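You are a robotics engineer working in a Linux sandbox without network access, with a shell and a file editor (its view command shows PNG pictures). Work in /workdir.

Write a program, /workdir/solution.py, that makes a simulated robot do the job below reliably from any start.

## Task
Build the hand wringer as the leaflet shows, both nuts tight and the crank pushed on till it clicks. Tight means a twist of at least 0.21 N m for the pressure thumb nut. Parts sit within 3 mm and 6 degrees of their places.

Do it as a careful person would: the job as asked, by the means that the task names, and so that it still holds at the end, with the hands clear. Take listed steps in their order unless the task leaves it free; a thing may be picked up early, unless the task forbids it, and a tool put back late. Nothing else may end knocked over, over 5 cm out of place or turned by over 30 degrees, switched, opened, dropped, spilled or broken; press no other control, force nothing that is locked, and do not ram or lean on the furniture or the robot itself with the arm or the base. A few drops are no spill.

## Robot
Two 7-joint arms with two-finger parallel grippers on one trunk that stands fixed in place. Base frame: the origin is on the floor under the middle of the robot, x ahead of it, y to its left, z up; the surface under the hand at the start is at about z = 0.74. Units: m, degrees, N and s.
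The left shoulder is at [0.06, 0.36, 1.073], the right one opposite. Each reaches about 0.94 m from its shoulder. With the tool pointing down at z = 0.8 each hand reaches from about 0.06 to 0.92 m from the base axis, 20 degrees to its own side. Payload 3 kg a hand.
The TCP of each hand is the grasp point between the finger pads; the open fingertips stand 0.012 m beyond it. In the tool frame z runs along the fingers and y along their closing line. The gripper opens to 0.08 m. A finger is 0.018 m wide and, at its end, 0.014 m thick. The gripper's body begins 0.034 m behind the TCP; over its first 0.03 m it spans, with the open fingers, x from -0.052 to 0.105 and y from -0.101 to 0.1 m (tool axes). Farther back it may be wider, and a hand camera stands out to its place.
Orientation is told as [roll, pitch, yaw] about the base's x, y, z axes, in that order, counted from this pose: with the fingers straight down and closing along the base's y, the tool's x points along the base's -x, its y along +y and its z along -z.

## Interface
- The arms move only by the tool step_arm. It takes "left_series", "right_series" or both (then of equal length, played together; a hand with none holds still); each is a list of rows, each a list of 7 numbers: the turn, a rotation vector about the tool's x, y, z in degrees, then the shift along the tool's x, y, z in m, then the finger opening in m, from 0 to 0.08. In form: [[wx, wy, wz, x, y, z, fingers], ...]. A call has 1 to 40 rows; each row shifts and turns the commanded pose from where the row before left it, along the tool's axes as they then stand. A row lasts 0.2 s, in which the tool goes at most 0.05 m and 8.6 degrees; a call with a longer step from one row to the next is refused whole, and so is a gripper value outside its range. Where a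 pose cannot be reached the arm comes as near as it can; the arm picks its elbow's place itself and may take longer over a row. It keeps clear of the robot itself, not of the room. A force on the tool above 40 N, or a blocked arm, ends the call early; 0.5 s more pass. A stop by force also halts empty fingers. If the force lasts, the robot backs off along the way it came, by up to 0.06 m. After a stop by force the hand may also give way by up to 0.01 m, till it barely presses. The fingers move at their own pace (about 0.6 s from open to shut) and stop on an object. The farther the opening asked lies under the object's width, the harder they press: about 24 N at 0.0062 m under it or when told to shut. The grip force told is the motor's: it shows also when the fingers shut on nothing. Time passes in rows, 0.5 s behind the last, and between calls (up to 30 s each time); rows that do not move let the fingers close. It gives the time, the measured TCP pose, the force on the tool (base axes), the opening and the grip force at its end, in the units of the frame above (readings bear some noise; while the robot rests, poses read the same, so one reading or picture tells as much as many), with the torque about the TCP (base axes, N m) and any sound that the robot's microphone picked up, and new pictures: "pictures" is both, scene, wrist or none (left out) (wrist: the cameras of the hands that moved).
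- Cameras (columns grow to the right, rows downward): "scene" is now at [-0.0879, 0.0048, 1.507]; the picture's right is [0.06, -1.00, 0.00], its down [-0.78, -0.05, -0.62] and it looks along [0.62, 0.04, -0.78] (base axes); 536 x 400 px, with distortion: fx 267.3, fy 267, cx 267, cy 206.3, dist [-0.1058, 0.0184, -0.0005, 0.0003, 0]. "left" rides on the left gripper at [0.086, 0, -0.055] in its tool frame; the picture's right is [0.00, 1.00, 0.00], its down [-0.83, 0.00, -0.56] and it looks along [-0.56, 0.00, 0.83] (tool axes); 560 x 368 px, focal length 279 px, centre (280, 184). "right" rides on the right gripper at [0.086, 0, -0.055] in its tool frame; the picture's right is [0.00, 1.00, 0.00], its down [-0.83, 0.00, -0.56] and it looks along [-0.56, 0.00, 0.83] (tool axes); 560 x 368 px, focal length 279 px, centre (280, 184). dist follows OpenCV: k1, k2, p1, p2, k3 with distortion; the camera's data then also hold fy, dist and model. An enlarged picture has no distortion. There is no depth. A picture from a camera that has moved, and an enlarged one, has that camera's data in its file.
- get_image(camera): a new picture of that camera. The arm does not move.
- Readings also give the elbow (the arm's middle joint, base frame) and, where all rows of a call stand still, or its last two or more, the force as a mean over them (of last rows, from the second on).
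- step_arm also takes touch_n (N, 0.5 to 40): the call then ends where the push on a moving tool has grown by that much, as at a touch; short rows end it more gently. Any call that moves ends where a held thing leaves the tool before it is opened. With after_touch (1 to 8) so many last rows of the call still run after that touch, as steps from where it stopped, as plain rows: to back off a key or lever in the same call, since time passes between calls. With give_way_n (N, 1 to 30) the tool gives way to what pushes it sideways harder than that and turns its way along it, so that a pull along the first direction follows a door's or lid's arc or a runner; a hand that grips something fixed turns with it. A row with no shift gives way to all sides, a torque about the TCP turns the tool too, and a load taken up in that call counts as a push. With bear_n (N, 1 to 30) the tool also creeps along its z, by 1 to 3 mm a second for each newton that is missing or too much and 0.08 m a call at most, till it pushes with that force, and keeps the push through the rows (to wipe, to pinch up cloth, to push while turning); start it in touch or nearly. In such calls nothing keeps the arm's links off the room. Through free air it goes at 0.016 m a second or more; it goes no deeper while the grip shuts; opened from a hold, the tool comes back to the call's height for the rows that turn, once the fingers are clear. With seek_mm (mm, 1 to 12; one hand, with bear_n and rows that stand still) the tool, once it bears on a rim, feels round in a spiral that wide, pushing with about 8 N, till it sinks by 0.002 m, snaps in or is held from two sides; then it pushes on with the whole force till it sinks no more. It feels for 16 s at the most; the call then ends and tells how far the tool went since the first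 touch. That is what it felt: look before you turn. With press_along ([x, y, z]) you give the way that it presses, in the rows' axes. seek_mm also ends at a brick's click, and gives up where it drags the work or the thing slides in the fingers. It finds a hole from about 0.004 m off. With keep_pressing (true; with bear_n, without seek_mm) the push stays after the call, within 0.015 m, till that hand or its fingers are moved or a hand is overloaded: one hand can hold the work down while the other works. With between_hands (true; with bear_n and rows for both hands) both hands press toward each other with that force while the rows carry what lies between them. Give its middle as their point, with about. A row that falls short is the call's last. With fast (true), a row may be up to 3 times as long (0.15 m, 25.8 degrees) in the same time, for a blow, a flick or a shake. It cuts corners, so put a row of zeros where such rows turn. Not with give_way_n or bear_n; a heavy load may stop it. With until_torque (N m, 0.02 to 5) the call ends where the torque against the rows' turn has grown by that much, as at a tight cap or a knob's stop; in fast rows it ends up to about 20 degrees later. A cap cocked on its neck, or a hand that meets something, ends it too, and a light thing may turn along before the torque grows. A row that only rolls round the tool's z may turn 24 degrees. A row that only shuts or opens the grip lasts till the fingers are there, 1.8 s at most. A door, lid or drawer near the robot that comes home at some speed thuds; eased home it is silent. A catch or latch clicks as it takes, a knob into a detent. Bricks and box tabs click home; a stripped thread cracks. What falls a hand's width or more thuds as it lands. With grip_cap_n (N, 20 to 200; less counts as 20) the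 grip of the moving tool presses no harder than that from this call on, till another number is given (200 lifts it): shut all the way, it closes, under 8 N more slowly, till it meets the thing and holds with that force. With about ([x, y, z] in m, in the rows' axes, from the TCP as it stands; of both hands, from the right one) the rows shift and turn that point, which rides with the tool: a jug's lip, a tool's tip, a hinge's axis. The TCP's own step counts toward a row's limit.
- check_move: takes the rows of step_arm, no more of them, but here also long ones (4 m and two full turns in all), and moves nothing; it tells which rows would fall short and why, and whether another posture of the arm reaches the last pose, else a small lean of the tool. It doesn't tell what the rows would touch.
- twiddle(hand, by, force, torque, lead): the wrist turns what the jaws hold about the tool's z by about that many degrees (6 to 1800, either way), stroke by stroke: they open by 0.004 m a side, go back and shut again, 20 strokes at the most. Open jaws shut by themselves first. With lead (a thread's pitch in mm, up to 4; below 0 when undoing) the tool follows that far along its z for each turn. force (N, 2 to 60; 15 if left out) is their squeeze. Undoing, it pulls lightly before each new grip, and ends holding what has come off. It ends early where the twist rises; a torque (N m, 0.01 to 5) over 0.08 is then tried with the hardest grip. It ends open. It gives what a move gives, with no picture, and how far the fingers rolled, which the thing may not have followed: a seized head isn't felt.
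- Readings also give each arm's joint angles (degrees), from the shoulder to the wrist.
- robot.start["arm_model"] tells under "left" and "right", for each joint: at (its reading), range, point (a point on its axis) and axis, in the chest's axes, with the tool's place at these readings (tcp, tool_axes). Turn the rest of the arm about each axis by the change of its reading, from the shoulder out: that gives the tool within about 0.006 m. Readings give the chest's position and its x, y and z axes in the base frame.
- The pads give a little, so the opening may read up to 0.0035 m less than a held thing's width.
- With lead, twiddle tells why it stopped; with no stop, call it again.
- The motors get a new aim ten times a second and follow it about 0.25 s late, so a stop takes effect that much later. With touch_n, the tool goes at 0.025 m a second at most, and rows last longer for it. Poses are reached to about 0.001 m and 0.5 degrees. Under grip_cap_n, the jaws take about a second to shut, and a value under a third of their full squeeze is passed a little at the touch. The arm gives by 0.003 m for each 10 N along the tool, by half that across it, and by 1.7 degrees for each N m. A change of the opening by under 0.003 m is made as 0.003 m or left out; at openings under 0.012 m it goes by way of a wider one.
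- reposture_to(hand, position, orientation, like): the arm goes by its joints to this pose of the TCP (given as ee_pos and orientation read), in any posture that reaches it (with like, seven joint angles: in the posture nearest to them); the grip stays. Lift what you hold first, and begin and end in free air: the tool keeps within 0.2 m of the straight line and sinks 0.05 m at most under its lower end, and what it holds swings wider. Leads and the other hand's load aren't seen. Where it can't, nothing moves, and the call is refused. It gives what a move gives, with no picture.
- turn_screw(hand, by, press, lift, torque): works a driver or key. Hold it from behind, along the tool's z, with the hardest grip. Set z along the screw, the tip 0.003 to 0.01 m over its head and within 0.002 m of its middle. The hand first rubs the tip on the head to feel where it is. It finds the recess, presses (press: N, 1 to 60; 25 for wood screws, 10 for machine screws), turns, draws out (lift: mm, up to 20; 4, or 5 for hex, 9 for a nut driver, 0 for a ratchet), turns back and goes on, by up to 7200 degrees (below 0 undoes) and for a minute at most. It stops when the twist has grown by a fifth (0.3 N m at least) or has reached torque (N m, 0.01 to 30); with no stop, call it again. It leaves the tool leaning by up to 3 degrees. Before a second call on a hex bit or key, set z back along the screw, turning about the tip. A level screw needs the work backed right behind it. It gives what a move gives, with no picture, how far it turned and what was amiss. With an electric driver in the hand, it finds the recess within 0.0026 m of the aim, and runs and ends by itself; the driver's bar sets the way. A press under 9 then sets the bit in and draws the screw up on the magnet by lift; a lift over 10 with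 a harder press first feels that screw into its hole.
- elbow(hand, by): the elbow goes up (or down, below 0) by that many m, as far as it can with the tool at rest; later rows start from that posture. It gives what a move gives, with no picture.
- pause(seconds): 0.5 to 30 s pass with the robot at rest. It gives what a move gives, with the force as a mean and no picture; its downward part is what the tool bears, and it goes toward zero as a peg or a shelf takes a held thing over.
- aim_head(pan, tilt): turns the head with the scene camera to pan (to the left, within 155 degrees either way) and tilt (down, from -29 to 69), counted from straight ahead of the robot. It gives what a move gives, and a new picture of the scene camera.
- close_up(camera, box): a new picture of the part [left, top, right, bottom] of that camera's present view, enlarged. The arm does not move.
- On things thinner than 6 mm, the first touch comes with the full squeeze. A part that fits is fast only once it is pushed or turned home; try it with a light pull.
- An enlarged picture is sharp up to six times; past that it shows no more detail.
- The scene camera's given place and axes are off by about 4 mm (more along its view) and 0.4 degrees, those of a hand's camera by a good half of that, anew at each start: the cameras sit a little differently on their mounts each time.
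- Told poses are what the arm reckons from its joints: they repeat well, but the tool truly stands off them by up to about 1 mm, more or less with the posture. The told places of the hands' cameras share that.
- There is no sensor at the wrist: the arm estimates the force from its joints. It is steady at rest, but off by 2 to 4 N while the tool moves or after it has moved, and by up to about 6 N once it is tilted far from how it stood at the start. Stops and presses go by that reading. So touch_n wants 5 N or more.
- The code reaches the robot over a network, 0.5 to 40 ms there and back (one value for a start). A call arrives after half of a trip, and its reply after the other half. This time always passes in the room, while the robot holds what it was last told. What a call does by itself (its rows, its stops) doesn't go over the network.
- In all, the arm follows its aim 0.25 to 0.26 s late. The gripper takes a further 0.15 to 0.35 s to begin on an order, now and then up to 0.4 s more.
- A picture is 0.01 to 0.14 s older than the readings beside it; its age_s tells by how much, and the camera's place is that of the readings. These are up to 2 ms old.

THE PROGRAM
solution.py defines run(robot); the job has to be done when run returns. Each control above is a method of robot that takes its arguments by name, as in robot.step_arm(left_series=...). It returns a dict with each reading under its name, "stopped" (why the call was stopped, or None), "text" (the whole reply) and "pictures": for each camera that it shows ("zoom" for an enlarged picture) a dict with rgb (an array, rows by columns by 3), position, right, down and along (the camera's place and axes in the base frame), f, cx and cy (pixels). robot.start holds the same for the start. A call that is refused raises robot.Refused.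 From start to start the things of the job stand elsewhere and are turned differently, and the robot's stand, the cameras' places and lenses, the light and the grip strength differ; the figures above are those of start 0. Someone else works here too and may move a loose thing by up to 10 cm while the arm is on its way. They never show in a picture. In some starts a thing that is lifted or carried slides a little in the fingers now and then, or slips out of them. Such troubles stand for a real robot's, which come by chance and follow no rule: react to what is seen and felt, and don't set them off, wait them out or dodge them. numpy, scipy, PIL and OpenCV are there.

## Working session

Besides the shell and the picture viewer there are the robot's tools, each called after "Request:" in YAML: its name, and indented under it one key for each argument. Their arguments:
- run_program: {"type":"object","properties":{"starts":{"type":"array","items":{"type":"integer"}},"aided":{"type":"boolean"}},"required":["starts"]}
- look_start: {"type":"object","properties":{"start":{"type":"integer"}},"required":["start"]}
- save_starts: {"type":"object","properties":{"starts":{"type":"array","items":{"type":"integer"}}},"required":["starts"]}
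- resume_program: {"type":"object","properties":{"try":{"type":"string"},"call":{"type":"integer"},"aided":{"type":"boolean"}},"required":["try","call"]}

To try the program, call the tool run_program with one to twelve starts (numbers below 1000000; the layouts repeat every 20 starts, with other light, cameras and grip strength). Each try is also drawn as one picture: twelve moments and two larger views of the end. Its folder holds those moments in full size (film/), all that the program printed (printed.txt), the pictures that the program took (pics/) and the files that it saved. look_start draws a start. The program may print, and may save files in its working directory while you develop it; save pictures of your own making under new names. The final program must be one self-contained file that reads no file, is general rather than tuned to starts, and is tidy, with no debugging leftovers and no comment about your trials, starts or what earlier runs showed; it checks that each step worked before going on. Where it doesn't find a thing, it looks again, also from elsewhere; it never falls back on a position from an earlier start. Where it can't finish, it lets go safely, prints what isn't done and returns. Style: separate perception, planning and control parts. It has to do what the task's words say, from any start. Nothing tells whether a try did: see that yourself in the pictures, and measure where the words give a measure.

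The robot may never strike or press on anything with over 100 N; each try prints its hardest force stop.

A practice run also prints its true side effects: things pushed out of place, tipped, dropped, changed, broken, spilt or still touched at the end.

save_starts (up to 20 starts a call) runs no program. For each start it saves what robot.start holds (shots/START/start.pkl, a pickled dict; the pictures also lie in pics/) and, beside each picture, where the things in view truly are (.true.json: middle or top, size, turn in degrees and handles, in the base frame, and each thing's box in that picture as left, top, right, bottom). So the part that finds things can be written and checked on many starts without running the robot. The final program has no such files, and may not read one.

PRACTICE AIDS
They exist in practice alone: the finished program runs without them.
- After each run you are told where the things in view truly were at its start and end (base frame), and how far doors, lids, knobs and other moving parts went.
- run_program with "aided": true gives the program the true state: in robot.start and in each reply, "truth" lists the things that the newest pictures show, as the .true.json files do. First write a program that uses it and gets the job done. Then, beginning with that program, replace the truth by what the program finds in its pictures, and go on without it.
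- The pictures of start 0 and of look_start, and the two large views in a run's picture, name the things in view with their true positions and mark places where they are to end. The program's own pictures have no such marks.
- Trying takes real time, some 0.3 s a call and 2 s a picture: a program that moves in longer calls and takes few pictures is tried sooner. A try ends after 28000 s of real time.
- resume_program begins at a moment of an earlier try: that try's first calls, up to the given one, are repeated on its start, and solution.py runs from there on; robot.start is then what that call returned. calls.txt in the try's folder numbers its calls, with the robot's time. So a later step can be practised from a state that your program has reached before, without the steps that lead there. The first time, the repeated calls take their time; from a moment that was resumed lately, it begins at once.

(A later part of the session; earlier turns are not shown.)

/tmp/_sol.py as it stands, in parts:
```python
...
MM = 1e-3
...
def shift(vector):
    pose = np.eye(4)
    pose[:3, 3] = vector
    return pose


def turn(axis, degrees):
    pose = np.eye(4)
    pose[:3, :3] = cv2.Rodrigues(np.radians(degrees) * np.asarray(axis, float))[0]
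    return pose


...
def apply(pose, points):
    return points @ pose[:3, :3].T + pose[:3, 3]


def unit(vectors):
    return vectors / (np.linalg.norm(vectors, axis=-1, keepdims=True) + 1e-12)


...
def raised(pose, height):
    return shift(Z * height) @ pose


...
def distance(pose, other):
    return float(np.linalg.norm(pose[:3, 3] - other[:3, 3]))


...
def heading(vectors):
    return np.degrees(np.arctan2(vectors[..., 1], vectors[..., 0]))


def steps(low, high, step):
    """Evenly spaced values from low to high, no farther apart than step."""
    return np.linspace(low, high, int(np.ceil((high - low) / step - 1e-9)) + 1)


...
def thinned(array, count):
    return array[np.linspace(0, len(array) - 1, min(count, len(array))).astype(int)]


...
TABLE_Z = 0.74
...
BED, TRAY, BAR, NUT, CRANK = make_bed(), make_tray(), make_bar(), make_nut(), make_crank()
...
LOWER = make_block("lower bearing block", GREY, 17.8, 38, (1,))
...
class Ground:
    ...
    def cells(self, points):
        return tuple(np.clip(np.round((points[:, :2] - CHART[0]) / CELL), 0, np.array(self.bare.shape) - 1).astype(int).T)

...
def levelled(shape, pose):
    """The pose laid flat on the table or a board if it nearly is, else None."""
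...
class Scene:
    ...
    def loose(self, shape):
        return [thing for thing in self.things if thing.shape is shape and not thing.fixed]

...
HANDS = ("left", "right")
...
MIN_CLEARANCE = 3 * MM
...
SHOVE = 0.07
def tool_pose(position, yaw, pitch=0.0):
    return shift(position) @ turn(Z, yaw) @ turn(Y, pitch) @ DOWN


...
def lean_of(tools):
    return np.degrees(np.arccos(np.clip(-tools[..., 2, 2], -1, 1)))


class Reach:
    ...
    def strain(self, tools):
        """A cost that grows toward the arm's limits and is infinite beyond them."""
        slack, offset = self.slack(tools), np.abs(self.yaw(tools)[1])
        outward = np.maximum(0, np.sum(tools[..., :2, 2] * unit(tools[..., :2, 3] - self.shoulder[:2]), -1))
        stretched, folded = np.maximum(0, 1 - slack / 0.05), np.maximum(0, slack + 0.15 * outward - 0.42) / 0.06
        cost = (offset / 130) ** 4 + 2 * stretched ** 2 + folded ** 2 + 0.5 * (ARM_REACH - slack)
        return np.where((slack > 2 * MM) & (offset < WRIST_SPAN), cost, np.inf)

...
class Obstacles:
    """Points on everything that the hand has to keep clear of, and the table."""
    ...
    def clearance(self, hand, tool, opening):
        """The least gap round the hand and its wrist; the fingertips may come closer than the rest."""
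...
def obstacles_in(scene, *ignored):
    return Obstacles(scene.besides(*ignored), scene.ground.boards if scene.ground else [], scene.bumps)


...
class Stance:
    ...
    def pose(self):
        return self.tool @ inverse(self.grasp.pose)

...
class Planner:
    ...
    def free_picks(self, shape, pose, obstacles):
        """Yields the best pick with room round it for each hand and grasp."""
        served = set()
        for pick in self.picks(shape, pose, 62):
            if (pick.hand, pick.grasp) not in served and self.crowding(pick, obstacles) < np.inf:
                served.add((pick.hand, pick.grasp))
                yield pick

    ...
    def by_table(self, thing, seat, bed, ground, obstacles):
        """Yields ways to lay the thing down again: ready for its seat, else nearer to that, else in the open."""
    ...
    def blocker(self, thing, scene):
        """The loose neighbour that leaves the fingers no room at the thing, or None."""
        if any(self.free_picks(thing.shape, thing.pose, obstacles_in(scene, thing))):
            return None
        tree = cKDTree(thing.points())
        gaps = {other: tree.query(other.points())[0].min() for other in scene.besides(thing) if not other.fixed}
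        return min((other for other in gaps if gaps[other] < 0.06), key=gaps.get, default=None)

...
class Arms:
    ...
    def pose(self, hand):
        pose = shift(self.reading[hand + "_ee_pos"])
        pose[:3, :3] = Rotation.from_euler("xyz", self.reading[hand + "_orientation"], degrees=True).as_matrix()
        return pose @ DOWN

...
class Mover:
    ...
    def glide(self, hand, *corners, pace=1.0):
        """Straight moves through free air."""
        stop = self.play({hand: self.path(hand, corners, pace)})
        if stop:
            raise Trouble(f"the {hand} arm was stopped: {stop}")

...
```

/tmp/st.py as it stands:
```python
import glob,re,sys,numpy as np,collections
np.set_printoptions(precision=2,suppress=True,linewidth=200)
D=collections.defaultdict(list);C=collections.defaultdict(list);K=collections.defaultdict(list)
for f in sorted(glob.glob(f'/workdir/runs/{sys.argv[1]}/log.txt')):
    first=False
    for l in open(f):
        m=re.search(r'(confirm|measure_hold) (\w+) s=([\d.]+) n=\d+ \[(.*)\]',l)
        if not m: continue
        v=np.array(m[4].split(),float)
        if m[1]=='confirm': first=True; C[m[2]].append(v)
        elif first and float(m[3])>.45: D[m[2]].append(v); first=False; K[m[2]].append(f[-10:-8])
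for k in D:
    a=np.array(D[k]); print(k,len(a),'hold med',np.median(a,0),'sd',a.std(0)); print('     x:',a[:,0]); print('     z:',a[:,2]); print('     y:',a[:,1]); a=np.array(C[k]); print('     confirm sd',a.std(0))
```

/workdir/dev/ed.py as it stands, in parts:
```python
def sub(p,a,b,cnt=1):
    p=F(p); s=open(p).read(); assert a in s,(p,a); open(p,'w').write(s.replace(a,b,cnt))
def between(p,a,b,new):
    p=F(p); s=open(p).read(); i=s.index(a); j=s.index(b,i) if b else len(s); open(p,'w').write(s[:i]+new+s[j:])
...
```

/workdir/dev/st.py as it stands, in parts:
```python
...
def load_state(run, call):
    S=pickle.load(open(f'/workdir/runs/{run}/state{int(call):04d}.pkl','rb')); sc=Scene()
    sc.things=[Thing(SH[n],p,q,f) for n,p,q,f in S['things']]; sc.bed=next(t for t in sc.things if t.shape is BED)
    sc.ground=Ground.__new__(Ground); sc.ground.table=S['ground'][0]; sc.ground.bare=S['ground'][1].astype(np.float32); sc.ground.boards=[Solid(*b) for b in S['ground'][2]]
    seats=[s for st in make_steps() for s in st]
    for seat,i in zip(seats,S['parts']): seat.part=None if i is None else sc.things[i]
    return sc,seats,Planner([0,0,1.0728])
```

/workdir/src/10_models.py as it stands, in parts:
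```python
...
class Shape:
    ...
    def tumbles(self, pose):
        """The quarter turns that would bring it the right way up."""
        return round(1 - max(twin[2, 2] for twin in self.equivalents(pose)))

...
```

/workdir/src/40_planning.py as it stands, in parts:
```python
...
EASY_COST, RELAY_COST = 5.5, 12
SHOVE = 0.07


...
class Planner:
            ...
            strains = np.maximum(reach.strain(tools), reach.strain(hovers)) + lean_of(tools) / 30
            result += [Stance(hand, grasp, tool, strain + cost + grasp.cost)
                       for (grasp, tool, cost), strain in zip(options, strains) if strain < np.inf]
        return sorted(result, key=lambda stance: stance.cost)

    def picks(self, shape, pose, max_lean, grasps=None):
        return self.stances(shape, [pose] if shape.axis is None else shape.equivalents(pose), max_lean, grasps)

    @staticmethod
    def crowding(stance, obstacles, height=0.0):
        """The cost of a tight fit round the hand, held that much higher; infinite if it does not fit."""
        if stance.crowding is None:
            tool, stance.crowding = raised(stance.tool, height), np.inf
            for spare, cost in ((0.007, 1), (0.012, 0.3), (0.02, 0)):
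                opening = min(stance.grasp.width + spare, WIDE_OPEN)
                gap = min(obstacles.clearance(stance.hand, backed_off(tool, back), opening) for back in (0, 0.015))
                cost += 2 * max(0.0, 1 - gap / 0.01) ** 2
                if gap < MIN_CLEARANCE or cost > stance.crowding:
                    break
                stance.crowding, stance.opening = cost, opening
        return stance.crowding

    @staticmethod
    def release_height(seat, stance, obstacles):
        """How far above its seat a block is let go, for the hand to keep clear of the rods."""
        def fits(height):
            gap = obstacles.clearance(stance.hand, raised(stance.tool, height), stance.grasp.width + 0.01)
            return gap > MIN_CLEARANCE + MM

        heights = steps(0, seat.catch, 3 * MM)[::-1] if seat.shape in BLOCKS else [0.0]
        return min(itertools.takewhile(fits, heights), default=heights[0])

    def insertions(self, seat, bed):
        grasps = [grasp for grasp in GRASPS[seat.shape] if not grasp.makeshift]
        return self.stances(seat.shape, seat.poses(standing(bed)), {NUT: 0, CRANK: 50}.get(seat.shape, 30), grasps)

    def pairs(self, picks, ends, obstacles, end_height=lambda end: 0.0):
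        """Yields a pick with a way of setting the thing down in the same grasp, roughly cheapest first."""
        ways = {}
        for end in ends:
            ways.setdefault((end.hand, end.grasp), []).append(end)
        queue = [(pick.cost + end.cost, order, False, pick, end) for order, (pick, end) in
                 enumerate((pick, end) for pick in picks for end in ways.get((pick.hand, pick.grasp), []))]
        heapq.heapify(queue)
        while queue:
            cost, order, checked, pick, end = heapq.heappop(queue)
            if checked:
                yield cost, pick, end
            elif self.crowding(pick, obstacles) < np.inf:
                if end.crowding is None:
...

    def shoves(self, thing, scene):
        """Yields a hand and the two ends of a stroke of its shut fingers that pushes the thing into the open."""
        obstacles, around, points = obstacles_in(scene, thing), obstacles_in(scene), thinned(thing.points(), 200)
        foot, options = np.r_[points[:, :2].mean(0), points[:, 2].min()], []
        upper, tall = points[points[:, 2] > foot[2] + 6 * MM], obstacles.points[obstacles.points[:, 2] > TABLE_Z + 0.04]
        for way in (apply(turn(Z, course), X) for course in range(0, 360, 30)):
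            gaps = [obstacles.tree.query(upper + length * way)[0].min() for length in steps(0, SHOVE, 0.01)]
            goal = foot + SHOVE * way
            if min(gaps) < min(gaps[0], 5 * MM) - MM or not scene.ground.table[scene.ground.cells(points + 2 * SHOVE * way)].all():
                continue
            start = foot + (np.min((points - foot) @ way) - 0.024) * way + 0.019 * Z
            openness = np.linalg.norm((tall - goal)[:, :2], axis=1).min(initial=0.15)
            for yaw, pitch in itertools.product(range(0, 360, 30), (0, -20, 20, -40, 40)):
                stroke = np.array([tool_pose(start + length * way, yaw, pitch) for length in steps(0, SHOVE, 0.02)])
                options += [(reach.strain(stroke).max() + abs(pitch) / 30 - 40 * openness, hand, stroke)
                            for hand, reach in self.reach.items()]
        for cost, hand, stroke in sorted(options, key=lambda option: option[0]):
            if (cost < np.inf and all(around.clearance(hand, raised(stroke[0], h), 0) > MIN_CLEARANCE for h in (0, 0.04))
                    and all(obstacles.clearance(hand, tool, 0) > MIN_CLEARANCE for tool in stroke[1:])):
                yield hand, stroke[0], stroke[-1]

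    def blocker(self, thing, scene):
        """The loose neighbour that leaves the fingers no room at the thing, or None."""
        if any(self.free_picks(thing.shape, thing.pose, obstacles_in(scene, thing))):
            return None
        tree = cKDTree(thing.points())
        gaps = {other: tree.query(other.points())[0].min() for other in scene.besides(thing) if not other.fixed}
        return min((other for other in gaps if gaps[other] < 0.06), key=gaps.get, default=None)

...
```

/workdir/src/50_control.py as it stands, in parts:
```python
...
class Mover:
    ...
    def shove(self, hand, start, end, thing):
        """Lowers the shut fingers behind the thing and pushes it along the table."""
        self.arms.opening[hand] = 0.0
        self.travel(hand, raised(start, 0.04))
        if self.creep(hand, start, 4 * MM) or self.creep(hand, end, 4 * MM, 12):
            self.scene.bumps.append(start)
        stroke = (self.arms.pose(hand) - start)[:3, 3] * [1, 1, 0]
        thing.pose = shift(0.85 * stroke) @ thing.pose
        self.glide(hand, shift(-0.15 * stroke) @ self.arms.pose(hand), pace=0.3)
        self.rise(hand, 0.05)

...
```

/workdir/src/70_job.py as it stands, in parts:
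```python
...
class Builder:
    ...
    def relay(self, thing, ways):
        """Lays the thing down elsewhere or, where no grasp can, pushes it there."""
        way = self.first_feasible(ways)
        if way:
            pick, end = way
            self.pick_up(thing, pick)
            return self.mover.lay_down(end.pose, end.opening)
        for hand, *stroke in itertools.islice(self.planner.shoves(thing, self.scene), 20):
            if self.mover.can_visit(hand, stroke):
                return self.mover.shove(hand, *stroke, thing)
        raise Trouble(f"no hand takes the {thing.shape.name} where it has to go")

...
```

```bash
cd /workdir; sed -n 1,90p src/70_job.py; cat dev/st.py dev/build.sh dev/ed.py
```

```text
# ---------------------------------------------------------------- the job

ATTEMPTS = 14
NUT_TORQUE, LIGHT_SQUEEZE, HARD_SQUEEZE = 0.24, 15, 40
HANDLE_PUSH, HUB_PUSH = 15, 28
PRESSED, STOPS = -1.5 * MM, {CRANK: 4 * MM, NUT: 6 * MM}
# Offsets (mm) for the tries at a seat: in the plane of the fingers, and along their closing line.
SEARCH = (0, 0), (0, 0), (1.6, 0), (-1.6, 0), (0.9, 1.6), (-0.9, -1.6), (0.9, -1.6), (-0.9, 1.6), (3.2, 0), (-3.2, 0)


class Insertion:
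    """Brings the held part into its seat. Depths tell how far it still has to go."""

    def __init__(self, lookout, seat, end):
        self.lookout, self.mover, self.arms, self.scene = lookout, lookout.mover, lookout.arms, lookout.scene
        self.seat, self.hold, self.hand = seat, lookout.mover.hold, end.hand
        self.goal = inverse(standing(self.scene.bed.pose)) @ end.pose
        self.side_views = []

    @property
    def way_out(self):
        return self.scene.bed.pose[:3, :3] @ self.seat.way_out

    @property
    def depth(self):
        return (self.hold.thing.pose - self.scene.bed.pose @ self.goal)[:3, 3] @ self.way_out

    def tool_at(self, depth):
        return shift(depth * self.way_out) @ self.scene.bed.pose @ self.goal @ self.hold.grasp

    def straight_to(self, depth):
        return shift((depth - self.depth) * self.way_out) @ self.arms.pose(self.hand)

    def line_up(self):
        """Measures the held part and the bed in the same pictures; returns whether the bed showed."""
        entry = apply(self.scene.bed.pose @ shift(self.seat.lead * self.seat.way_out) @ self.goal, self.seat.shape.points)
        sight = self.lookout.look(self.hand, np.vstack([self.hold.thing.points(), entry]), 0.008)
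        self.lookout.measure_hold(self.hold, sight)
        if self.hold.has_slid():
            raise Trouble(f"the {self.seat.shape.name} has slid in the fingers")
        return self.lookout.find_bed(self.side_views + self.past_part(sight))

    def past_part(self, sight):
        for view in sight.close, sight.wide:
            view.cover(self.hold.thing.solids())
        return [sight.close, sight.wide]

    def peek(self):
        """Finds the bed from both sides, past a part that hides it."""
        above, obstacles = self.arms.pose(self.hand), self.mover.obstacles()
        for side in (-1, 1):
            tools = [raised(above @ shift(side * length * Y), 0.03) for length in (0.13, 0.1, 0.06)]
            tool = next((tool for tool in tools if obstacles.clearance(self.hand, tool, WIDE_OPEN) > 0.015
                         and self.mover.can_visit(self.hand, [tool])), None)
            if tool is not None:
                self.mover.travel(self.hand, tool)
                self.side_views += self.past_part(self.lookout.look(self.hand, self.scene.bed.points(), 0.01))
        if not self.side_views or not self.lookout.find_bed(self.side_views, 3):
            raise Trouble("the bed does not show under the hand")

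    def feed(self, depth, stride, aside=None):
        """Creeps to the depth, going on after a touch as long as that gains ground; returns how much is left."""
        start, goal = self.arms.pose(self.hand), self.straight_to(depth)
        if aside is not None:
            start, goal = (shift(aside) @ self.tool_at(d) for d in (self.depth, depth))
        touched, before = self.mover.creep(self.hand, goal, stride, 8, start), self.seat.lead - 2 * MM
        while touched and max(depth, 0) + MM < self.depth < before - 1.5 * MM:
            before = self.depth
            touched = self.mover.creep(self.hand, self.straight_to(depth), stride, 10)
        left = self.depth - max(depth, 0)
        return left if touched or left > 3 * MM else 0.0

    def sink(self):
        """Lowers the caught part; a block that passes a roller's shoulder is kept a little outward."""
        seat, stance = self.seat, self.hold.stance(self.tool_at(0))
        depth = STOPS.get(seat.shape) or Planner.release_height(seat, stance, self.mover.obstacles()) or PRESSED
        outward = 0.6 * MM * np.sign(seat.pose[0, 3]) * self.scene.bed.pose[:3, 0]
        return self.feed(depth, (4 if depth > 0.01 else 2) * MM, outward if seat.shape in (MIDDLE, UPPER) else None)

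    def back_out(self):
        self.mover.glide(self.hand, self.straight_to(self.seat.lead + 0.02), pace=0.3)

    def enter(self):
        """Feeds the part in until its seat has caught it, and on to where it can be let go."""
        seat, lead = self.seat, self.seat.lead
        over_rods = 0 if seat.shape is CRANK else (TALL_ROD + 45) * MM - self.goal[2, 3]
        height = max(lead + 0.025, over_rods)
        self.mover.travel(self.hand, self.tool_at(height))
        if seat.shape is CRANK or not self.line_up():
            self.peek()
exec(open('/workdir/dev/lib.py').read())
SH={s.name:s for s in list(KIT)+[LEAFLET]}
def load_state(run, call):
    S=pickle.load(open(f'/workdir/runs/{run}/state{int(call):04d}.pkl','rb')); sc=Scene()
    sc.things=[Thing(SH[n],p,q,f) for n,p,q,f in S['things']]; sc.bed=next(t for t in sc.things if t.shape is BED)
    sc.ground=Ground.__new__(Ground); sc.ground.table=S['ground'][0]; sc.ground.bare=S['ground'][1].astype(np.float32); sc.ground.boards=[Solid(*b) for b in S['ground'][2]]
    seats=[s for st in make_steps() for s in st]
    for seat,i in zip(seats,S['parts']): seat.part=None if i is None else sc.things[i]
    return sc,seats,Planner([0,0,1.0728])
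#!/bin/bash
# build.sh [extra dev files...] -> solution.py
cd /workdir; cat src/*.py "$@" > solution.py; python -m py_compile solution.py && wc -l solution.py
def sub(p,a,b,cnt=1):
    p=F(p); s=open(p).read(); assert a in s,(p,a); open(p,'w').write(s.replace(a,b,cnt))
def between(p,a,b,new):
    p=F(p); s=open(p).read(); i=s.index(a); j=s.index(b,i) if b else len(s); open(p,'w').write(s[:i]+new+s[j:])
def F(p):
    import glob
    return glob.glob(f'/workdir/src/{p:02d}_*')[0] if isinstance(p,int) else p
```

```bash
cd /workdir; cat > /tmp/t7.py <<'EOF'
exec(open('/workdir/dev/st.py').read())
scene,seats,self=load_state(sys.argv[1],sys.argv[2]); sh={'l':LOWER,'c':CRANK}[sys.argv[3]]
thing=scene.loose(sh)[0]
obstacles, around, points = obstacles_in(scene, thing), obstacles_in(scene), thinned(thing.points(), 200)
foot = np.r_[points[:, :2].mean(0), points[:, 2].min()]
upper = points[points[:, 2] > foot[2] + 6 * MM]
print('foot',foot)
for course in range(0,360,30):
    way=apply(turn(Z, course), X)
    gaps = [obstacles.tree.query(upper + length * way)[0].min() for length in steps(0, SHOVE, 0.01)]
    ok=not(min(gaps) < min(gaps[0], 5 * MM) - MM); tab=scene.ground.table[scene.ground.cells(points + 2 * SHOVE * way)].all()
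    start = foot + (np.min((points - foot) @ way) - 0.024) * way + 0.019 * Z
    n=[0,0,0,0]
    for h in HANDS:
      for yaw, pitch in itertools.product(range(0, 360, 30), (0, -20, 20, -40, 40)):
        stroke = np.array([tool_pose(start + length * way, yaw, pitch) for length in steps(0, SHOVE, 0.02)])
        if self.reach[h].strain(stroke).max()==np.inf: continue
        n[0]+=1
        if around.clearance(h, stroke[0], 0) <= MIN_CLEARANCE: continue
        n[1]+=1
        if around.clearance(h, raised(stroke[0],.04), 0) <= MIN_CLEARANCE: continue
        n[2]+=1
        if all(obstacles.clearance(h, tool, 0) > MIN_CLEARANCE for tool in stroke[1:]): n[3]+=1
    print(course,(np.array(gaps)*1e3).round(),ok,tab,n)
EOF
timeout 280 python /tmp/t7.py 025_start73 134 l; timeout 280 python /tmp/t7.py 025_start68 1245 c
```

```text
foot [ 0.64 -0.12  0.74]
0 [12.  4.  3.  2.  1.  1.  1.  1.] False True [84, 1, 1, 0]
30 [12.  5.  2.  3.  1.  1.  1.  1.] False True [83, 12, 12, 0]
60 [12.  8.  5.  3.  1.  1.  0.  1.] False True [84, 7, 7, 0]
90 [12. 12. 12. 12. 13. 13. 13. 13.] True True [81, 7, 7, 0]
120 [12. 16. 21. 25. 29. 34. 38. 39.] True True [67, 1, 1, 0]
150 [12. 19. 21. 18. 14. 10.  7.  4.] True True [63, 0, 0, 0]
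180 [12. 20. 16.  6.  4.  2.  2.  2.] False True [65, 0, 0, 0]
210 [12. 19. 21. 17. 15. 13. 12. 10.] True True [78, 0, 0, 0]
240 [12. 16. 20. 24. 28. 22. 12.  4.] True True [80, 3, 3, 0]
270 [12. 12. 12. 11. 11. 11. 11. 11.] True True [83, 7, 7, 1]
300 [12.  7.  3.  2.  1.  2.  2.  1.] False True [83, 7, 7, 0]
330 [12.  5.  2.  2.  1.  1.  1.  1.] False True [83, 15, 15, 0]
foot [ 0.61 -0.09  0.74]
0 [ 9. 10. 11. 15. 23. 28. 19. 10.] True True [93, 4, 4, 1]
30 [ 9.  5.  3.  4. 10. 11.  7.  4.] False True [93, 26, 25, 2]
60 [9. 3. 2. 1. 2. 1. 1. 1.] False True [93, 11, 10, 1]
90 [9. 3. 2. 1. 2. 1. 1. 1.] False True [85, 9, 9, 0]
120 [9. 2. 1. 1. 1. 1. 1. 1.] False True [85, 21, 20, 0]
150 [9. 3. 2. 1. 1. 1. 1. 1.] False True [81, 7, 7, 0]
180 [9. 8. 7. 6. 5. 3. 3. 3.] False True [78, 3, 3, 0]
210 [ 9. 13. 17. 21. 17. 12.  7.  3.] False True [82, 2, 2, 0]
240 [ 9. 17. 19. 11.  4.  3.  2.  1.] False True [91, 0, 0, 0]
270 [ 9. 19. 17.  7.  3.  1.  1.  2.] False True [93, 0, 0, 0]
300 [ 9. 18. 19. 11.  4.  3.  2.  2.] False True [88, 0, 0, 0]
330 [ 9. 15. 21. 22. 17. 12.  7.  3.] False True [91, 0, 0, 0]
```

```bash
cd /workdir; cat > /tmp/e.py <<'EOF'
exec(open('/workdir/dev/ed.py').read())
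between(40,'    def shoves(self','    def blocker(self','''    @staticmethod
    def lane(points, way, ground, obstacles):
        """How far a thing with these points can slide along the way."""
        upper = points[points[:, 2] > points[:, 2].min() + 6 * MM]
        least = min(obstacles.tree.query(upper)[0].min(), 5 * MM) - MM

        def free(length):
            on_table = ground.table[ground.cells(points + (length + 0.05) * way)].all()
            return on_table and obstacles.tree.query(upper + length * way)[0].min() >= least

        return max(itertools.takewhile(free, steps(0, LONGEST_SHOVE, 0.01)), default=0.0)

    def shoves(self, thing, scene):
        """Yields a hand and the two ends of a stroke of its shut fingers that pushes the thing toward the open."""
        obstacles, around, points = obstacles_in(scene, thing), obstacles_in(scene), thinned(thing.points(), 200)
        foot, options = np.r_[points[:, :2].mean(0), points[:, 2].min()], []
        tall = cKDTree(obstacles.points[obstacles.points[:, 2] > TABLE_Z + 0.04, :2])
        for way in (apply(turn(Z, course), X) for course in range(0, 360, 15)):
            lengths = steps(0, self.lane(points, way, scene.ground, obstacles), 0.01)[2:]
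            behind = foot + (np.min((points - foot) @ way) - 2 * RUN_UP) * way + 0.019 * Z
            for hand, yaw, pitch in itertools.product(HANDS, range(0, 360, 15), range(-40, 41, 20)) if len(lengths) else []:
                start = tool_pose(behind, yaw, pitch)

                def fits(tool, things):
                    return self.reach[hand].strain(tool) < np.inf and things.clearance(hand, tool, 0) > MIN_CLEARANCE

                if fits(start, around) and fits(raised(start, 0.04), around):
                    push = max(itertools.takewhile(lambda length: fits(shift((RUN_UP + length) * way) @ start, obstacles),
                                                   lengths), default=0.0)
                    merit = tall.query((foot + push * way)[:2])[0] + push / 4 - abs(pitch) * 0.2 * MM
                    options += [(merit, hand, start, shift((RUN_UP + push) * way) @ start)] * bool(push)
        return [stroke for _, *stroke in sorted(options, key=lambda option: -option[0])]

''')
sub(40,'SHOVE = 0.07\n','LONGEST_SHOVE, RUN_UP = 0.06, 0.012\n')
sub(40,'"""Yields a hand and the two ends of a stroke of its shut fingers that pushes the thing toward the open."""','"""Hands with the two ends of a stroke of the shut fingers that pushes the thing toward the open."""')
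sub(50,'''        stroke = (self.arms.pose(hand) - start)[:3, 3] * [1, 1, 0]
        thing.pose = shift(0.85 * stroke) @ thing.pose
        self.glide(hand, shift(-0.15 * stroke) @ self.arms.pose(hand), pace=0.3)
''','''        way, length = unit((end - start)[:3, 3]), np.linalg.norm((self.arms.pose(hand) - start)[:2, 3])
        thing.pose = shift(max(0.0, length - RUN_UP) * way) @ thing.pose
        self.glide(hand, shift(-min(length, RUN_UP) * way) @ self.arms.pose(hand), pace=0.3)
''')
sub(70,'itertools.islice(self.planner.shoves(thing, self.scene), 20)','self.planner.shoves(thing, self.scene)[:20]')
EOF
python /tmp/e.py; dev/build.sh; cat dev/lib.py | head -20; grep -n "def steps" -A4 src/00*; timeout 280 python /tmp/t4.py 025_start73 134 l | tail -7; timeout 280 python /tmp/t4.py 025_start68 1245 c | tail -7
```

```text
2523 solution.py
import glob,pickle,sys,os,time
_src=''.join(open(f).read() for f in sorted(glob.glob('/workdir/src/*.py')))
open('/tmp/_sol.py','w').write(_src)
exec(compile(_src,'/tmp/_sol.py','exec'))
np.set_printoptions(precision=2,suppress=True,linewidth=170)
R0_=np.diag([-1.,1,-1])
_al=unit(np.array([-0.562,0,0.827])); _M=shift([0.086,0,-0.055]); _M[:3,:3]=np.c_[Y,np.cross(_al,Y),_al]
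def oldview(f,opening=0.08,mount=np.eye(4),tint=None):
    p=pickle.load(open(f,'rb')) if isinstance(f,str) else f
    cam=shift(p['position']); cam[:3,:3]=Rotation.from_matrix(np.c_[p['right'],p['down'],p['along']]).as_matrix()
    tool=cam@inverse(_M)
    rgb=p['rgb'].astype(np.float32)
    v=View(rgb,(p['f'],p['cx'],p['cy']),cam@mount,[s.placed(tool) for s in fingers(opening)],wood_tint(rgb) if tint is None else tint)
    v.tool=tool; v.truth=p.get('truth'); v.nominal=cam; v.raw=p
    return v
def overlay(view,items,zoom=2,crop=True,others=(),rot=True,pad=25,maxw=800):
    allp=[view.project(visible_outline(view,s,p,others)[0]) for s,p in items]
    a=np.vstack(allp) if allp else np.zeros((0,2))
    lo,hi=np.array([0,0]),view.extent
    if crop and len(a): lo=np.clip(a.min(0)-pad,0,None).astype(int); hi=np.minimum(a.max(0)+pad,view.extent).astype(int)
93:def steps(low, high, step):
94-    """Evenly spaced values from low to high, no farther apart than step."""
95-    return np.linspace(low, high, int(np.ceil((high - low) / step - 1e-9)) + 1)
96-
97-
blocker None
1.1732525825500488
shove left [ 0.66 -0.07  0.76] [ 0.64 -0.14  0.76] 19.999999999999993 -30.000000000000014
shove left [ 0.67 -0.08  0.76] [ 0.64 -0.12  0.76] 19.999999999999993 -15.0
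shove right [ 0.66 -0.18  0.76] [ 0.64 -0.13  0.76] 0.0 14.999999999999993
shove left [ 0.66 -0.07  0.76] [ 0.64 -0.12  0.76] 0.0 -15.0
5.907206058502197
blocker None
0.17008209228515625
shove right [ 0.54 -0.09  0.76] [ 0.61 -0.09  0.76] 19.999999999999993 90.00000000000001
shove right [ 0.54 -0.11  0.76] [ 0.61 -0.09  0.76] 19.999999999999993 90.00000000000001
shove right [ 0.54 -0.11  0.76] [ 0.61 -0.09  0.76] 20.00000000000001 105.00000000000001
shove right [ 0.54 -0.11  0.76] [ 0.58 -0.1   0.76] 19.999999999999993 75.0
11.228634595870972
```

```bash
cd /workdir; cat > /tmp/t8.py <<'EOF'
exec(open('/workdir/dev/st.py').read())
sc,seats,P=load_state(sys.argv[1],sys.argv[2]); sh={'l':LOWER,'c':CRANK}[sys.argv[3]]
t=sc.loose(sh)[0]; ob=obstacles_in(sc,t); seat=[s for s in seats if s.shape is sh and s.part is None][0]
for it in range(4):
    t0=time.time(); S=P.shoves(t,sc); print(len(S), time.time()-t0)
    if not S: break
    h,a,b=S[0]; d=(b-a)[:3,3]; t.pose=shift(d-RUN_UP*unit(d))@t.pose
    t0=time.time();fp=list(P.free_picks(sh,t.pose,ob)); t1=time.time()-t0
    w=next(P.by_table(t,seat,sc.bed.pose,sc.ground,ob),None)
    print(h,d*1e3,t.pose[:3,3],'free',len(fp),t1,'way',w is not None)
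    if w: break
EOF
timeout 280 python /tmp/t8.py 025_start73 134 l; timeout 280 python /tmp/t8.py 025_start68 1245 c
```

```text
56 5.95854640007019
left [-18.63 -69.55   0.  ] [ 0.63 -0.18  0.75] free 30 1.2077858448028564 way True
16 11.218374729156494
right [72.  0.  0.] [ 0.69 -0.09  0.75] free 0 0.09999632835388184 way False
77 10.97225046157837
left [  0. -42.   0.] [ 0.69 -0.12  0.75] free 0 0.07404613494873047 way False
116 5.3311848640441895
right [ 0. 32.  0.] [ 0.69 -0.1   0.75] free 0 0.07940030097961426 way False
73 10.49532437324524
left [ -8.28 -30.91   0.  ] [ 0.69 -0.12  0.75] free 0 0.08129572868347168 way False
```

```bash
cd /workdir; cat > /tmp/t9.py <<'EOF'
exec(open('/workdir/dev/st.py').read())
sc,seats,P=load_state(sys.argv[1],sys.argv[2]); sh=CRANK
t=sc.loose(sh)[0]; ob=obstacles_in(sc,t); print(t.pose, levelled(sh,t.pose) is not None, sh.tumbles(t.pose))
print([ (o.shape.name[:8], (o.pose[:3,3]*1e3).round()) for o in sc.things if distance(o.pose,t.pose)<.3], heading(sc.bed.pose[:3,0]))
print([(b.pose[:3,3].round(2), b.half.round(3), round(heading(b.pose[:3,0]))) for b in sc.ground.boards])
print([r for r in sh.rests])
for dx in (0,.06,.12,.18):
  pose=shift([dx,0,0])@t.pose
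  picks=P.picks(sh,pose,62); print(dx,'picks',len(picks))
  empty=Obstacles([sc.bed][:0],[])
  for p in picks[:8]: print('  ',p.hand,round(p.grasp.width,3),round(lean_of(p.tool)),p.tool[:3,3],round(p.cost,1),[round(1e3*o.clearance(p.hand,p.tool,p.grasp.width+.007),1) for o in (ob,Obstacles([],sc.ground.boards))])
EOF
timeout 280 python /tmp/t9.py 025_start68 1245; sed -n 1,315p src/10_models.py
```

```text
[[ 0.91  0.42  0.    0.63]
 [-0.42  0.91 -0.   -0.09]
 [-0.   -0.    1.    0.75]
 [ 0.    0.    0.    1.  ]] True 0
[('leaflet', array([737.,  63., 742.])), ('bed', array([568.,  53., 740.])), ('lower be', array([557., 150., 780.])), ('drip tra', array([569.,  54., 768.])), ('cream dr', array([568.,  54., 798.])), ('middle b', array([557., 150., 816.])), ('lower be', array([579., -45., 780.])), ('top bear', array([557., 150., 843.])), ('red top ', array([568.,  52., 835.])), ('top bear', array([580., -44., 843.])), ('middle b', array([580., -44., 817.])), ('rubber b', array([580., -44., 859.])), ('top bar', array([568.,  53., 870.])), ('thumb nu', array([540., 148., 884.])), ('rubber b', array([558., 150., 859.])), ('thumb nu', array([598., -42., 883.])), ('crank', array([634., -86., 750.]))] -83.4138008098176
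[(array([ 0.5 , -0.29,  0.74]), array([0.13, 0.15, 0.01]), 90), (array([0.51, 0.33, 0.74]), array([0.15, 0.13, 0.01]), 4)]
[array([[1., 0., 0., 0.],
       [0., 1., 0., 0.],
       [0., 0., 1., 0.],
       [0., 0., 0., 1.]]), array([[ 1.,  0.,  0.,  0.],
       [ 0., -1., -0.,  0.],
       [ 0.,  0., -1.,  0.],
       [ 0.,  0.,  0.,  1.]])]
0 picks 22
   right 0.021 20 [ 0.63 -0.08  0.76] 1.2 [np.float64(0.4), np.float64(3.8)]
   left 0.021 0 [ 0.63 -0.08  0.76] 1.4 [np.float64(-11.2), np.float64(6.2)]
   right 0.021 0 [ 0.63 -0.08  0.76] 1.5 [np.float64(-12.4), np.float64(6.2)]
   right 0.021 25 [ 0.63 -0.08  0.76] 1.5 [np.float64(-1.5), np.float64(3.5)]
   right 0.021 0 [ 0.63 -0.08  0.76] 1.6 [np.float64(-11.2), np.float64(6.2)]
   left 0.021 20 [ 0.63 -0.08  0.76] 2.0 [np.float64(-29.1), np.float64(3.9)]
   right 0.021 20 [ 0.63 -0.08  0.76] 2.1 [np.float64(-29.1), np.float64(3.9)]
   left 0.021 0 [ 0.63 -0.08  0.76] 2.1 [np.float64(-12.4), np.float64(6.2)]
0.06 picks 18
   right 0.021 20 [ 0.69 -0.08  0.76] 1.2 [np.float64(-3.9), np.float64(3.8)]
   right 0.021 0 [ 0.69 -0.08  0.76] 1.5 [np.float64(-11.1), np.float64(6.2)]
   right 0.021 25 [ 0.69 -0.08  0.76] 1.5 [np.float64(-6.9), np.float64(3.5)]
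   right 0.021 0 [ 0.69 -0.08  0.76] 1.6 [np.float64(-14.5), np.float64(6.2)]
   left 0.021 0 [ 0.69 -0.08  0.76] 1.7 [np.float64(-14.5), np.float64(6.2)]
   left 0.021 20 [ 0.69 -0.08  0.76] 2.0 [-15.3, np.float64(3.9)]
   right 0.021 20 [ 0.69 -0.08  0.76] 2.1 [np.float64(-11.0), np.float64(3.9)]
   right 0.021 20 [ 0.69 -0.08  0.76] 2.2 [np.float64(-2.1), np.float64(3.8)]
0.12 picks 12
   right 0.021 0 [ 0.75 -0.08  0.76] 1.5 [np.float64(-21.8), np.float64(6.2)]
   right 0.021 0 [ 0.75 -0.08  0.76] 1.6 [np.float64(-18.4), np.float64(6.2)]
   right 0.021 20 [ 0.75 -0.08  0.76] 2.1 [np.float64(-12.6), np.float64(3.9)]
   left 0.021 20 [ 0.75 -0.08  0.76] 2.2 [-20.0, np.float64(3.9)]
   right 0.021 20 [ 0.75 -0.08  0.76] 2.3 [np.float64(-8.8), np.float64(3.9)]
   right 0.006 0 [ 0.72 -0.09  0.75] 2.3 [np.float64(-25.4), np.float64(5.2)]
   right 0.021 40 [ 0.75 -0.08  0.76] 2.8 [-33.3, np.float64(3.2)]
   right 0.021 20 [ 0.75 -0.08  0.76] 2.8 [np.float64(-24.7), np.float64(3.8)]
0.18 picks 5
   right 0.021 20 [ 0.81 -0.08  0.76] 2.3 [np.float64(-24.5), np.float64(3.9)]
   right 0.021 20 [ 0.81 -0.08  0.76] 2.3 [np.float64(-24.6), np.float64(3.9)]
   right 0.006 0 [ 0.78 -0.09  0.75] 2.7 [np.float64(-26.4), np.float64(5.2)]
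   right 0.021 40 [ 0.81 -0.08  0.76] 2.8 [-28.2, np.float64(3.2)]
   left 0.021 40 [ 0.81 -0.08  0.76] 4.5 [-27.9, np.float64(3.2)]
# ---------------------------------------------------------------- models (tables in mm)

TABLE_Z = 0.74
BOARD_THICKNESS = 9 * MM
BED_TOP = 20
ROD_X, ROD_Y, TALL_ROD, SHORT_ROD = 98, 18, 149, 136
HOLE = 4.6
DRIVE_AXIS = 57.5
CRANK_THROW = 43
HUB = at_mm(y=-CRANK_THROW)
THREAD_PITCH = 1.25

# Colours are (log r/g, log g/b, log brightness) relative to the wood: mean, then spread.
WOOD = ((0.0, 0.0, 0.0), (0.04, 0.065, 0.35))
BLUE = ((-0.5, -0.58, -0.5), (0.17, 0.14, 0.5))
GREEN = ((-0.65, 0.11, -0.75), (0.25, 0.14, 0.6))
GREY = ((-0.08, -0.16, -0.4), (0.07, 0.08, 0.5))
TAN = ((0.07, 0.14, -0.1), (0.07, 0.1, 0.45))
BROWN = ((0.37, 0.06, -0.9), (0.15, 0.15, 0.5))
BLACK = ((-0.09, -0.19, -1.45), (0.1, 0.11, 0.45))
BRASS = ((0.2, 0.95, -0.7), (0.13, 0.3, 0.7))
RED = ((0.8, 0.08, -0.75), (0.2, 0.15, 0.5))
WHITE = ((-0.09, -0.17, 0.25), (0.06, 0.07, 0.3))
CREAM = ((-0.08, -0.09, 0.2), (0.06, 0.06, 0.35))
ORANGE = ((0.34, 0.36, -0.4), (0.12, 0.17, 0.5))
PAPER = ((-0.07, -0.14, 0.1), (0.06, 0.07, 0.35))


def polyline(corners, spacing):
    """Points and tangents along the corners."""
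    corners = np.array(corners, float)
    along = np.r_[0, np.cumsum(np.linalg.norm(np.diff(corners, axis=0), axis=1))]
    marks = steps(0, along[-1], spacing)
    points = np.stack([np.interp(marks, along, column) for column in corners.T], 1)
    return np.c_[(points[1:] + points[:-1]) / 2 * MM, unit(np.diff(points, axis=0))]


def arc(centre, first, second, radius, spacing, span=360):
    """Points and tangents on a circle that sets out from axis first toward axis second."""
    count = max(6, round(np.radians(span) * radius / spacing))
    turns = np.radians(span) * (np.arange(count)[:, None] + 0.5) / count
    points = np.array(centre) + radius * (np.cos(turns) * first + np.sin(turns) * second)
    return np.c_[points * MM, np.cos(turns) * second - np.sin(turns) * first]


def box_edges(x, y, z, spacing):
    corners = grid(x, y, z)
    return [polyline([a, b], spacing) for a, b in itertools.combinations(corners, 2) if np.sum(a != b) == 1]


@dataclass(eq=False)
class Shape:
    """A kind of thing. Its first solid is the one that bears its colour."""
    name: str
    colour: tuple
    solids: list
    edges: list
    spacing: float
    rests: list = field(default_factory=lambda: [np.eye(4)])
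    twins: list = field(default_factory=lambda: [np.eye(4), turn(Z, 180)])
    axis: np.ndarray = None
    stand: float = 0.0

    def __post_init__(self):
        self.edges = np.vstack(self.edges)
        surfaces = [solid.surface(max(6, 2 * self.spacing) * MM) for solid in self.solids]
        self.points = np.vstack(surfaces)
        self.core = np.vstack([0.75 * points + 0.25 * points.mean(0) for points in surfaces])
        self.size = float(np.ptp(self.points, axis=0).max())
        self.hull = self.solids[0].surface(self.size / 3)

    def resting(self, rest, yaw, x, y, level):
        """The pose in which it lies on a level surface."""
        pose = turn(Z, yaw) @ rest
        return moved_to(pose, [x, y, level + self.stand - apply(pose, self.points)[:, 2].min()])

    def outline(self, pose, eye):
        """Points and tangents of the edges that show from the eye."""
        seen_from = apply(inverse(pose), eye)
        edges = np.vstack([self.edges] + [s.flanks(seen_from, self.spacing * MM) for s in self.solids if s.round])
        edges = edges[~hidden(edges[:, :3], seen_from, self.solids)]
        return apply(pose, edges[:, :3]), edges[:, 3:] @ pose[:3, :3].T

    def nearest_twin(self, pose, reference):
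        """Of the poses in which it looks the same, the one turned least from the reference."""
        poses = [pose @ twin for twin in self.twins]
        if self.axis is not None:
            poses = [p @ turn(self.axis, np.degrees(difference(inverse(p) @ reference, np.eye(4))[3:] @ self.axis))
                     for p in poses]
        return min(poses, key=lambda p: angle(p, reference))

    @cached_property
    def attitudes(self):
        """All the different ways of lying on the table: pairs of a rest and a yaw."""
        step = 12 if self.size < 0.1 else 5
        result = []
        for rest in self.rests:
            span = next(yaw for yaw in (step, 180, 360) if self.looks_alike(turn(Z, yaw) @ rest, rest))
            result += [(rest, yaw) for yaw in range(0, span, step)]
        return result

    def leaning(self, pose, most):
        """The resting pose tipped about its two level axes, by so many steps in all."""
        extents = np.ptp(self.points, axis=0)
        first, second = (index for index in range(3) if abs(pose[2, index]) < 0.5)
        strides = np.minimum(15, np.degrees(0.02 / extents[[second, first]]))
        counts = grid(*[range(-most, most + 1)] * 2)
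        return [pose @ turn(np.eye(3)[first], a) @ turn(np.eye(3)[second], b)
                for a, b in counts[np.abs(counts).sum(1) <= most] * strides]

    def equivalents(self, pose):
        """Poses in which it looks the same, a round thing spun in steps from where its y axis is level."""
        poses = [pose @ twin for twin in self.twins]
        if self.axis is None:
            return poses
        return [p @ turn(self.axis, heading(np.array([p[2, :3] @ np.cross(self.axis, Y), -p[2, 1]])) + spin)
                for p in poses for spin in range(0, 360, 15)]

    def tumbles(self, pose):
        """The quarter turns that would bring it the right way up."""
        return round(1 - max(twin[2, 2] for twin in self.equivalents(pose)))

    def looks_alike(self, pose, other, within=1.0):
        return angle(self.nearest_twin(pose, other), other) < within


FLIPS = [np.eye(4), turn(Z, 180), turn(X, 180), turn(Y, 180)]


def make_block(name, colour, thickness, height, grooves):
    """A block with x across its thickness; grooves lists its grooved faces (+1 top, -1 bottom)."""
    half, top, edges = thickness / 2, height / 2, []
    for face in (-1, 1):
        z, gap = face * top, 7.3 if face in grooves else 0
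        for side in (-1, 1):
            edges += [polyline([(-half, side * 27, z), (half, side * 27, z)], 1.5),
                      polyline([(face * half, side * 27, -top), (face * half, side * 27, top)], 1.5),
                      arc((0, side * ROD_Y, z), X, Y, HOLE, 1.2)]
            edges += [polyline([(x, side * gap, z), (x, side * 27, z)], 1.5) for x in (-half, half)]
            if gap:
                edges += [polyline([(-half, side * gap, z), (half, side * gap, z)], 3),
                          arc((side * half, 0, z), Y, -face * Z, 6, 1.5, 180)]
    either_way_up = len(grooves) != 1
    rests = [np.eye(4), turn(Y, 90), turn(X, 90)] + ([] if either_way_up else [turn(X, 180)])
    return Shape(name, colour, [box((-half, half), (-27, 27), (-top, top))], edges, 1.5, rests,
                 FLIPS if either_way_up else FLIPS[:2])


def make_roller(name, colour, long_end):
    """A roller along x, its longer shaft toward +x."""
    solids = [cylinder((-66, 0, 0), (66, 0, 0), 18)]
    edges = []
    for side, end in ((-1, 109), (1, long_end)):
        solids += [cylinder((side * 66, 0, 0), (side * 88, 0, 0), 8),
                   cylinder((side * 88, 0, 0), (side * (end - 0.5), 0, 0), 4.9)]
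        edges += [arc((side * x, 0, 0), Y, Z, r, 1.0) for x, r in ((67.8, 16.8), (88, 7.9), (end - 0.2, 4.2))]
    return Shape(name, colour, solids, edges, 3, twins=FLIPS[:2 if long_end == 109 else 1], axis=X)


def make_bed():
    """The bed, with its origin on the table under its middle and the tall rods at (+, +) and (-, -)."""
    slab = (-114.6, 114.6), (-49.6, 49.6), (4.8, 19.1)
    solids, edges = [box(*slab)], box_edges(*slab, 3)
    for x, y in grid((-ROD_X, ROD_X), (-ROD_Y, ROD_Y)):
        top, tip, taper = (TALL_ROD, 3, 1) if x * y > 0 else (SHORT_ROD, 2, 5)
        solids.append(cylinder((x, y, BED_TOP), (x, y, top - taper), 3.9))
        edges.append(arc((x, y, top + 0.2), X, Y, tip, 1.0))
    return Shape("bed", GREEN, solids, edges, 3, stand=4.8 * MM)


def make_tray():
    edges = []
    for side in (-1, 1):
        for inset, z in ((0.2, 7.3), (0.2, -4.5)):
            edges += [polyline([(-63, side * (28 - inset), z), (63, side * (28 - inset), z)], 3),
                      polyline([(side * (70 - inset), -21, z), (side * (70 - inset), 21, z)], 1.0)]
    return Shape("drip tray", WHITE, [box((-69.8, 69.8), (-27.8, 27.8), (-4.5, 7.3))], edges, 3, stand=3 * MM)


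def make_bar():
    slab = (-111.8, 111.8), (-26.9, 26.9), (-5.9, 5.9)
    holes = [arc(centre, X, Y, HOLE, 1.0) for centre in grid((-ROD_X, ROD_X), (-ROD_Y, ROD_Y), (-6, 6))]
    return Shape("top bar", GREEN, [box(*slab)], box_edges(*slab, 3) + holes, 3, twins=FLIPS)


def make_nut():
    """A knurled disc with a boss under it."""
    solids = [cylinder((0, 0, -3), (0, 0, 7), 14.9), cylinder((0, 0, -7), (0, 0, -3), 8.6)]
    edges = [arc((0, 0, z), X, Y, r, gap) for r, z, gap in
             ((4.3, 7, 0.5), (14.9, 7, 1), (14.9, -3, 1), (8.6, -7, 1), (4.3, -7, 0.5))]
    return Shape("thumb nut", BRASS, solids, edges, 1.0, [np.eye(4), turn(X, 90), turn(X, 180)], [np.eye(4)], Z)


def make_crank():
    """The crank, with its origin in the middle of the handle and the hub's mouth toward -x."""
    hub = -CRANK_THROW
    solids = [cylinder((-18.5, 0, 0), (18.5, 0, 0), 10.5), cylinder((-53.5, hub, 0), (-23.9, hub, 0), 10.4),
              box((-29.3, -23.9), (hub, 0), (-6.5, 6.5)), cylinder((-29.3, 0, 0), (-23.9, 0, 0), 8)]
    edges = [arc((x, y, 0), Y, Z, r, 1.2) for x, y, r in
             ((-53.5, hub, 10.4), (-53.5, hub, 5.4), (-23.9, hub, 10.4), (-29.3, 0, 8), (-18.5, 0, 10.5), (18.5, 0, 10.5))]
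    edges += [polyline([(x, hub + 9, z), (x, -6, z)], 1.5) for x, z in grid((-29.3, -23.9), (-6.5, 6.5))]
    return Shape("crank", ORANGE, solids, edges, 1.5, [np.eye(4), turn(X, 180)], [np.eye(4)])


def make_leaflet():
    """The leaning card, its origin at the middle of its foot; it faces -x."""
    lean, ranges = turn(Y, 32), ((0, 2), (-211, 211), (0, 322))
    edges = np.vstack(box_edges(*ranges, 5))
    edges = np.c_[apply(lean, edges[:, :3]), edges[:, 3:] @ lean[:3, :3].T]
    return Shape("leaflet", PAPER, [box(*ranges).placed(lean)], [edges], 5, twins=[np.eye(4)])


BED, TRAY, BAR, NUT, CRANK = make_bed(), make_tray(), make_bar(), make_nut(), make_crank()
LEAFLET = make_leaflet()
LOWER = make_block("lower bearing block", GREY, 17.8, 38, (1,))
MIDDLE = make_block("middle bearing block", TAN, 18, 36, (-1, 1))
UPPER = make_block("top bearing block", BROWN, 18, 18, (-1,))
BUFFER = make_block("rubber buffer", BLACK, 17.9, 12, ())
SQUEEZED = {BUFFER: make_block("rubber buffer", BLACK, 17.3, 12, ())}
DRIVE_ROLLER = make_roller("cream drive roller", CREAM, 125)
TOP_ROLLER = make_roller("red top roller", RED, 109)
BLOCKS = (LOWER, MIDDLE, UPPER, BUFFER)
ROLLERS = (DRIVE_ROLLER, TOP_ROLLER)
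KIT = {BED: 1, BAR: 1, TOP_ROLLER: 1, NUT: 2, CRANK: 1, UPPER: 2, BUFFER: 2, TRAY: 1, DRIVE_ROLLER: 1, MIDDLE: 2, LOWER: 2}

# The hand in its tool frame.
HAND_BODY = [box((-21, 21), (-102, 102), (-52, -34)), box((-26, 30), (-104, 104), (-106, -52)),
             box((-52, -26), (-45, 45), (-94, -54)), box((72, 112), (-15, 15), (-88, -48)),
             box((30, 72), (-7, 7), (-100, -70)), box((-25, 25), (-95, 95), (-165, -106)),
             cylinder((0, 0, -165), (0, 0, -106), 45), cylinder((0, 0, -300), (0, 0, -165), 55)]
HAND_PROFILE = np.array([(112, -48), (21, -34), (-21, -34), (-52, -54)]) * MM


def fingers(opening):
    inner = opening / MM / 2
    return [box((-half, half), (side * (inner + near), side * (inner + far)), z) for side in (-1, 1)
            for half, near, far, z in ((9, 0, 14.5, (-6, 12)), (10, 3, 19, (-16, -6)), (11, 10, 26, (-34, -16)))]


@dataclass(eq=False)
class Thing:
    """One thing on the table, where it was last seen. It is fixed once it is in its place."""
    shape: Shape
    pose: np.ndarray
    quality: float = 0.0
    fixed: bool = False

    def solids(self):
        return [solid.placed(self.pose) for solid in self.shape.solids]

    def points(self):
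        return apply(self.pose, self.shape.points)


def standing(bed):
    """The bed's pose with any measured tilt and height taken out."""
    return shift([*bed[:2, 3], TABLE_Z]) @ turn(Z, heading(bed[:3, 0]))


def solids_of(things):
    return [solid for thing in things for solid in thing.solids()]


@dataclass(eq=False)
class Seat:
    """A part's place in the bed's frame. Along the way out, it is free from lead on and caught below catch."""
    shape: Shape
    pose: np.ndarray
    lead: float
    catch: float
    way_out: np.ndarray = field(default_factory=lambda: Z)
    part: Thing = None

    def accepts(self, offset):
        near = np.linalg.norm(offset[:3]) < (3 if self.shape is TRAY else 2.6) * MM
        return near and np.linalg.norm(offset[3:]) < np.radians(5) and not self.is_propped(offset)

    def has_caught(self, pose):
        """Whether a part that has this pose in the bed's frame is on its way into the seat."""
        anchor = HUB if self.shape is CRANK else np.eye(4)
        offset = ((pose - self.pose) @ anchor)[:3, 3]
        return np.linalg.norm(offset - np.clip(offset @ self.way_out, 0, self.lead) * self.way_out) < 4 * MM

    def is_propped(self, offset):
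        """Whether a roller's shoulder holds the part up: the roller itself, or a block on it."""
        return self.shape in (*ROLLERS, MIDDLE, UPPER) and 1.4 * MM < offset[2] < 10 * MM

    def perches(self):
        """The offsets at which the part may have come to rest, home first."""
        propped = [at_mm(-side * 1.2, 0, 2.3) @ turn(Y, side * 1.3) for side in (-1, 1) if self.shape in ROLLERS]
        return [shift(height * Z) for height in np.arange(0, self.lead + 0.01, 0.01)] + propped

    def poses(self, bed):
        if self.shape is CRANK:
            return [bed @ self.pose @ HUB @ turn(X, spin) @ inverse(HUB) for spin in (0, 180)]
        return self.shape.equivalents(bed @ self.pose)


def make_steps():
    """The seats in the leaflet's order, those of one kind together; the crank's end of the bed is +x."""
    def blocks(shape, bottom):
        height = shape.solids[0].half[2] / MM
        return [Seat(shape, at_mm(end * ROD_X, 0, bottom + height), (TALL_ROD - bottom) * MM,
                     (SHORT_ROD - 8 - bottom) * MM) for end in (-1, 1)]

    def long_part(shape, height, lead, catch):
        return [Seat(shape, at_mm(z=height), lead * MM, catch * MM)]

    nuts = [Seat(NUT, at_mm(end * ROD_X, end * ROD_Y, 143), 13 * MM, 10.5 * MM) for end in (-1, 1)]
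    crank = [Seat(CRANK, at_mm(108 + 53.5, CRANK_THROW, DRIVE_AXIS), 17 * MM, 6.5 * MM, X)]
    return [blocks(LOWER, BED_TOP), long_part(TRAY, BED_TOP + 7.5, 4, 2.5), long_part(DRIVE_ROLLER, DRIVE_AXIS, 9, 2.5),
            blocks(MIDDLE, 58), long_part(TOP_ROLLER, 94, 9, 2.5), blocks(UPPER, 94), blocks(BUFFER, 112),
            long_part(BAR, 130, TALL_ROD - 124, 5), nuts, crank]
```

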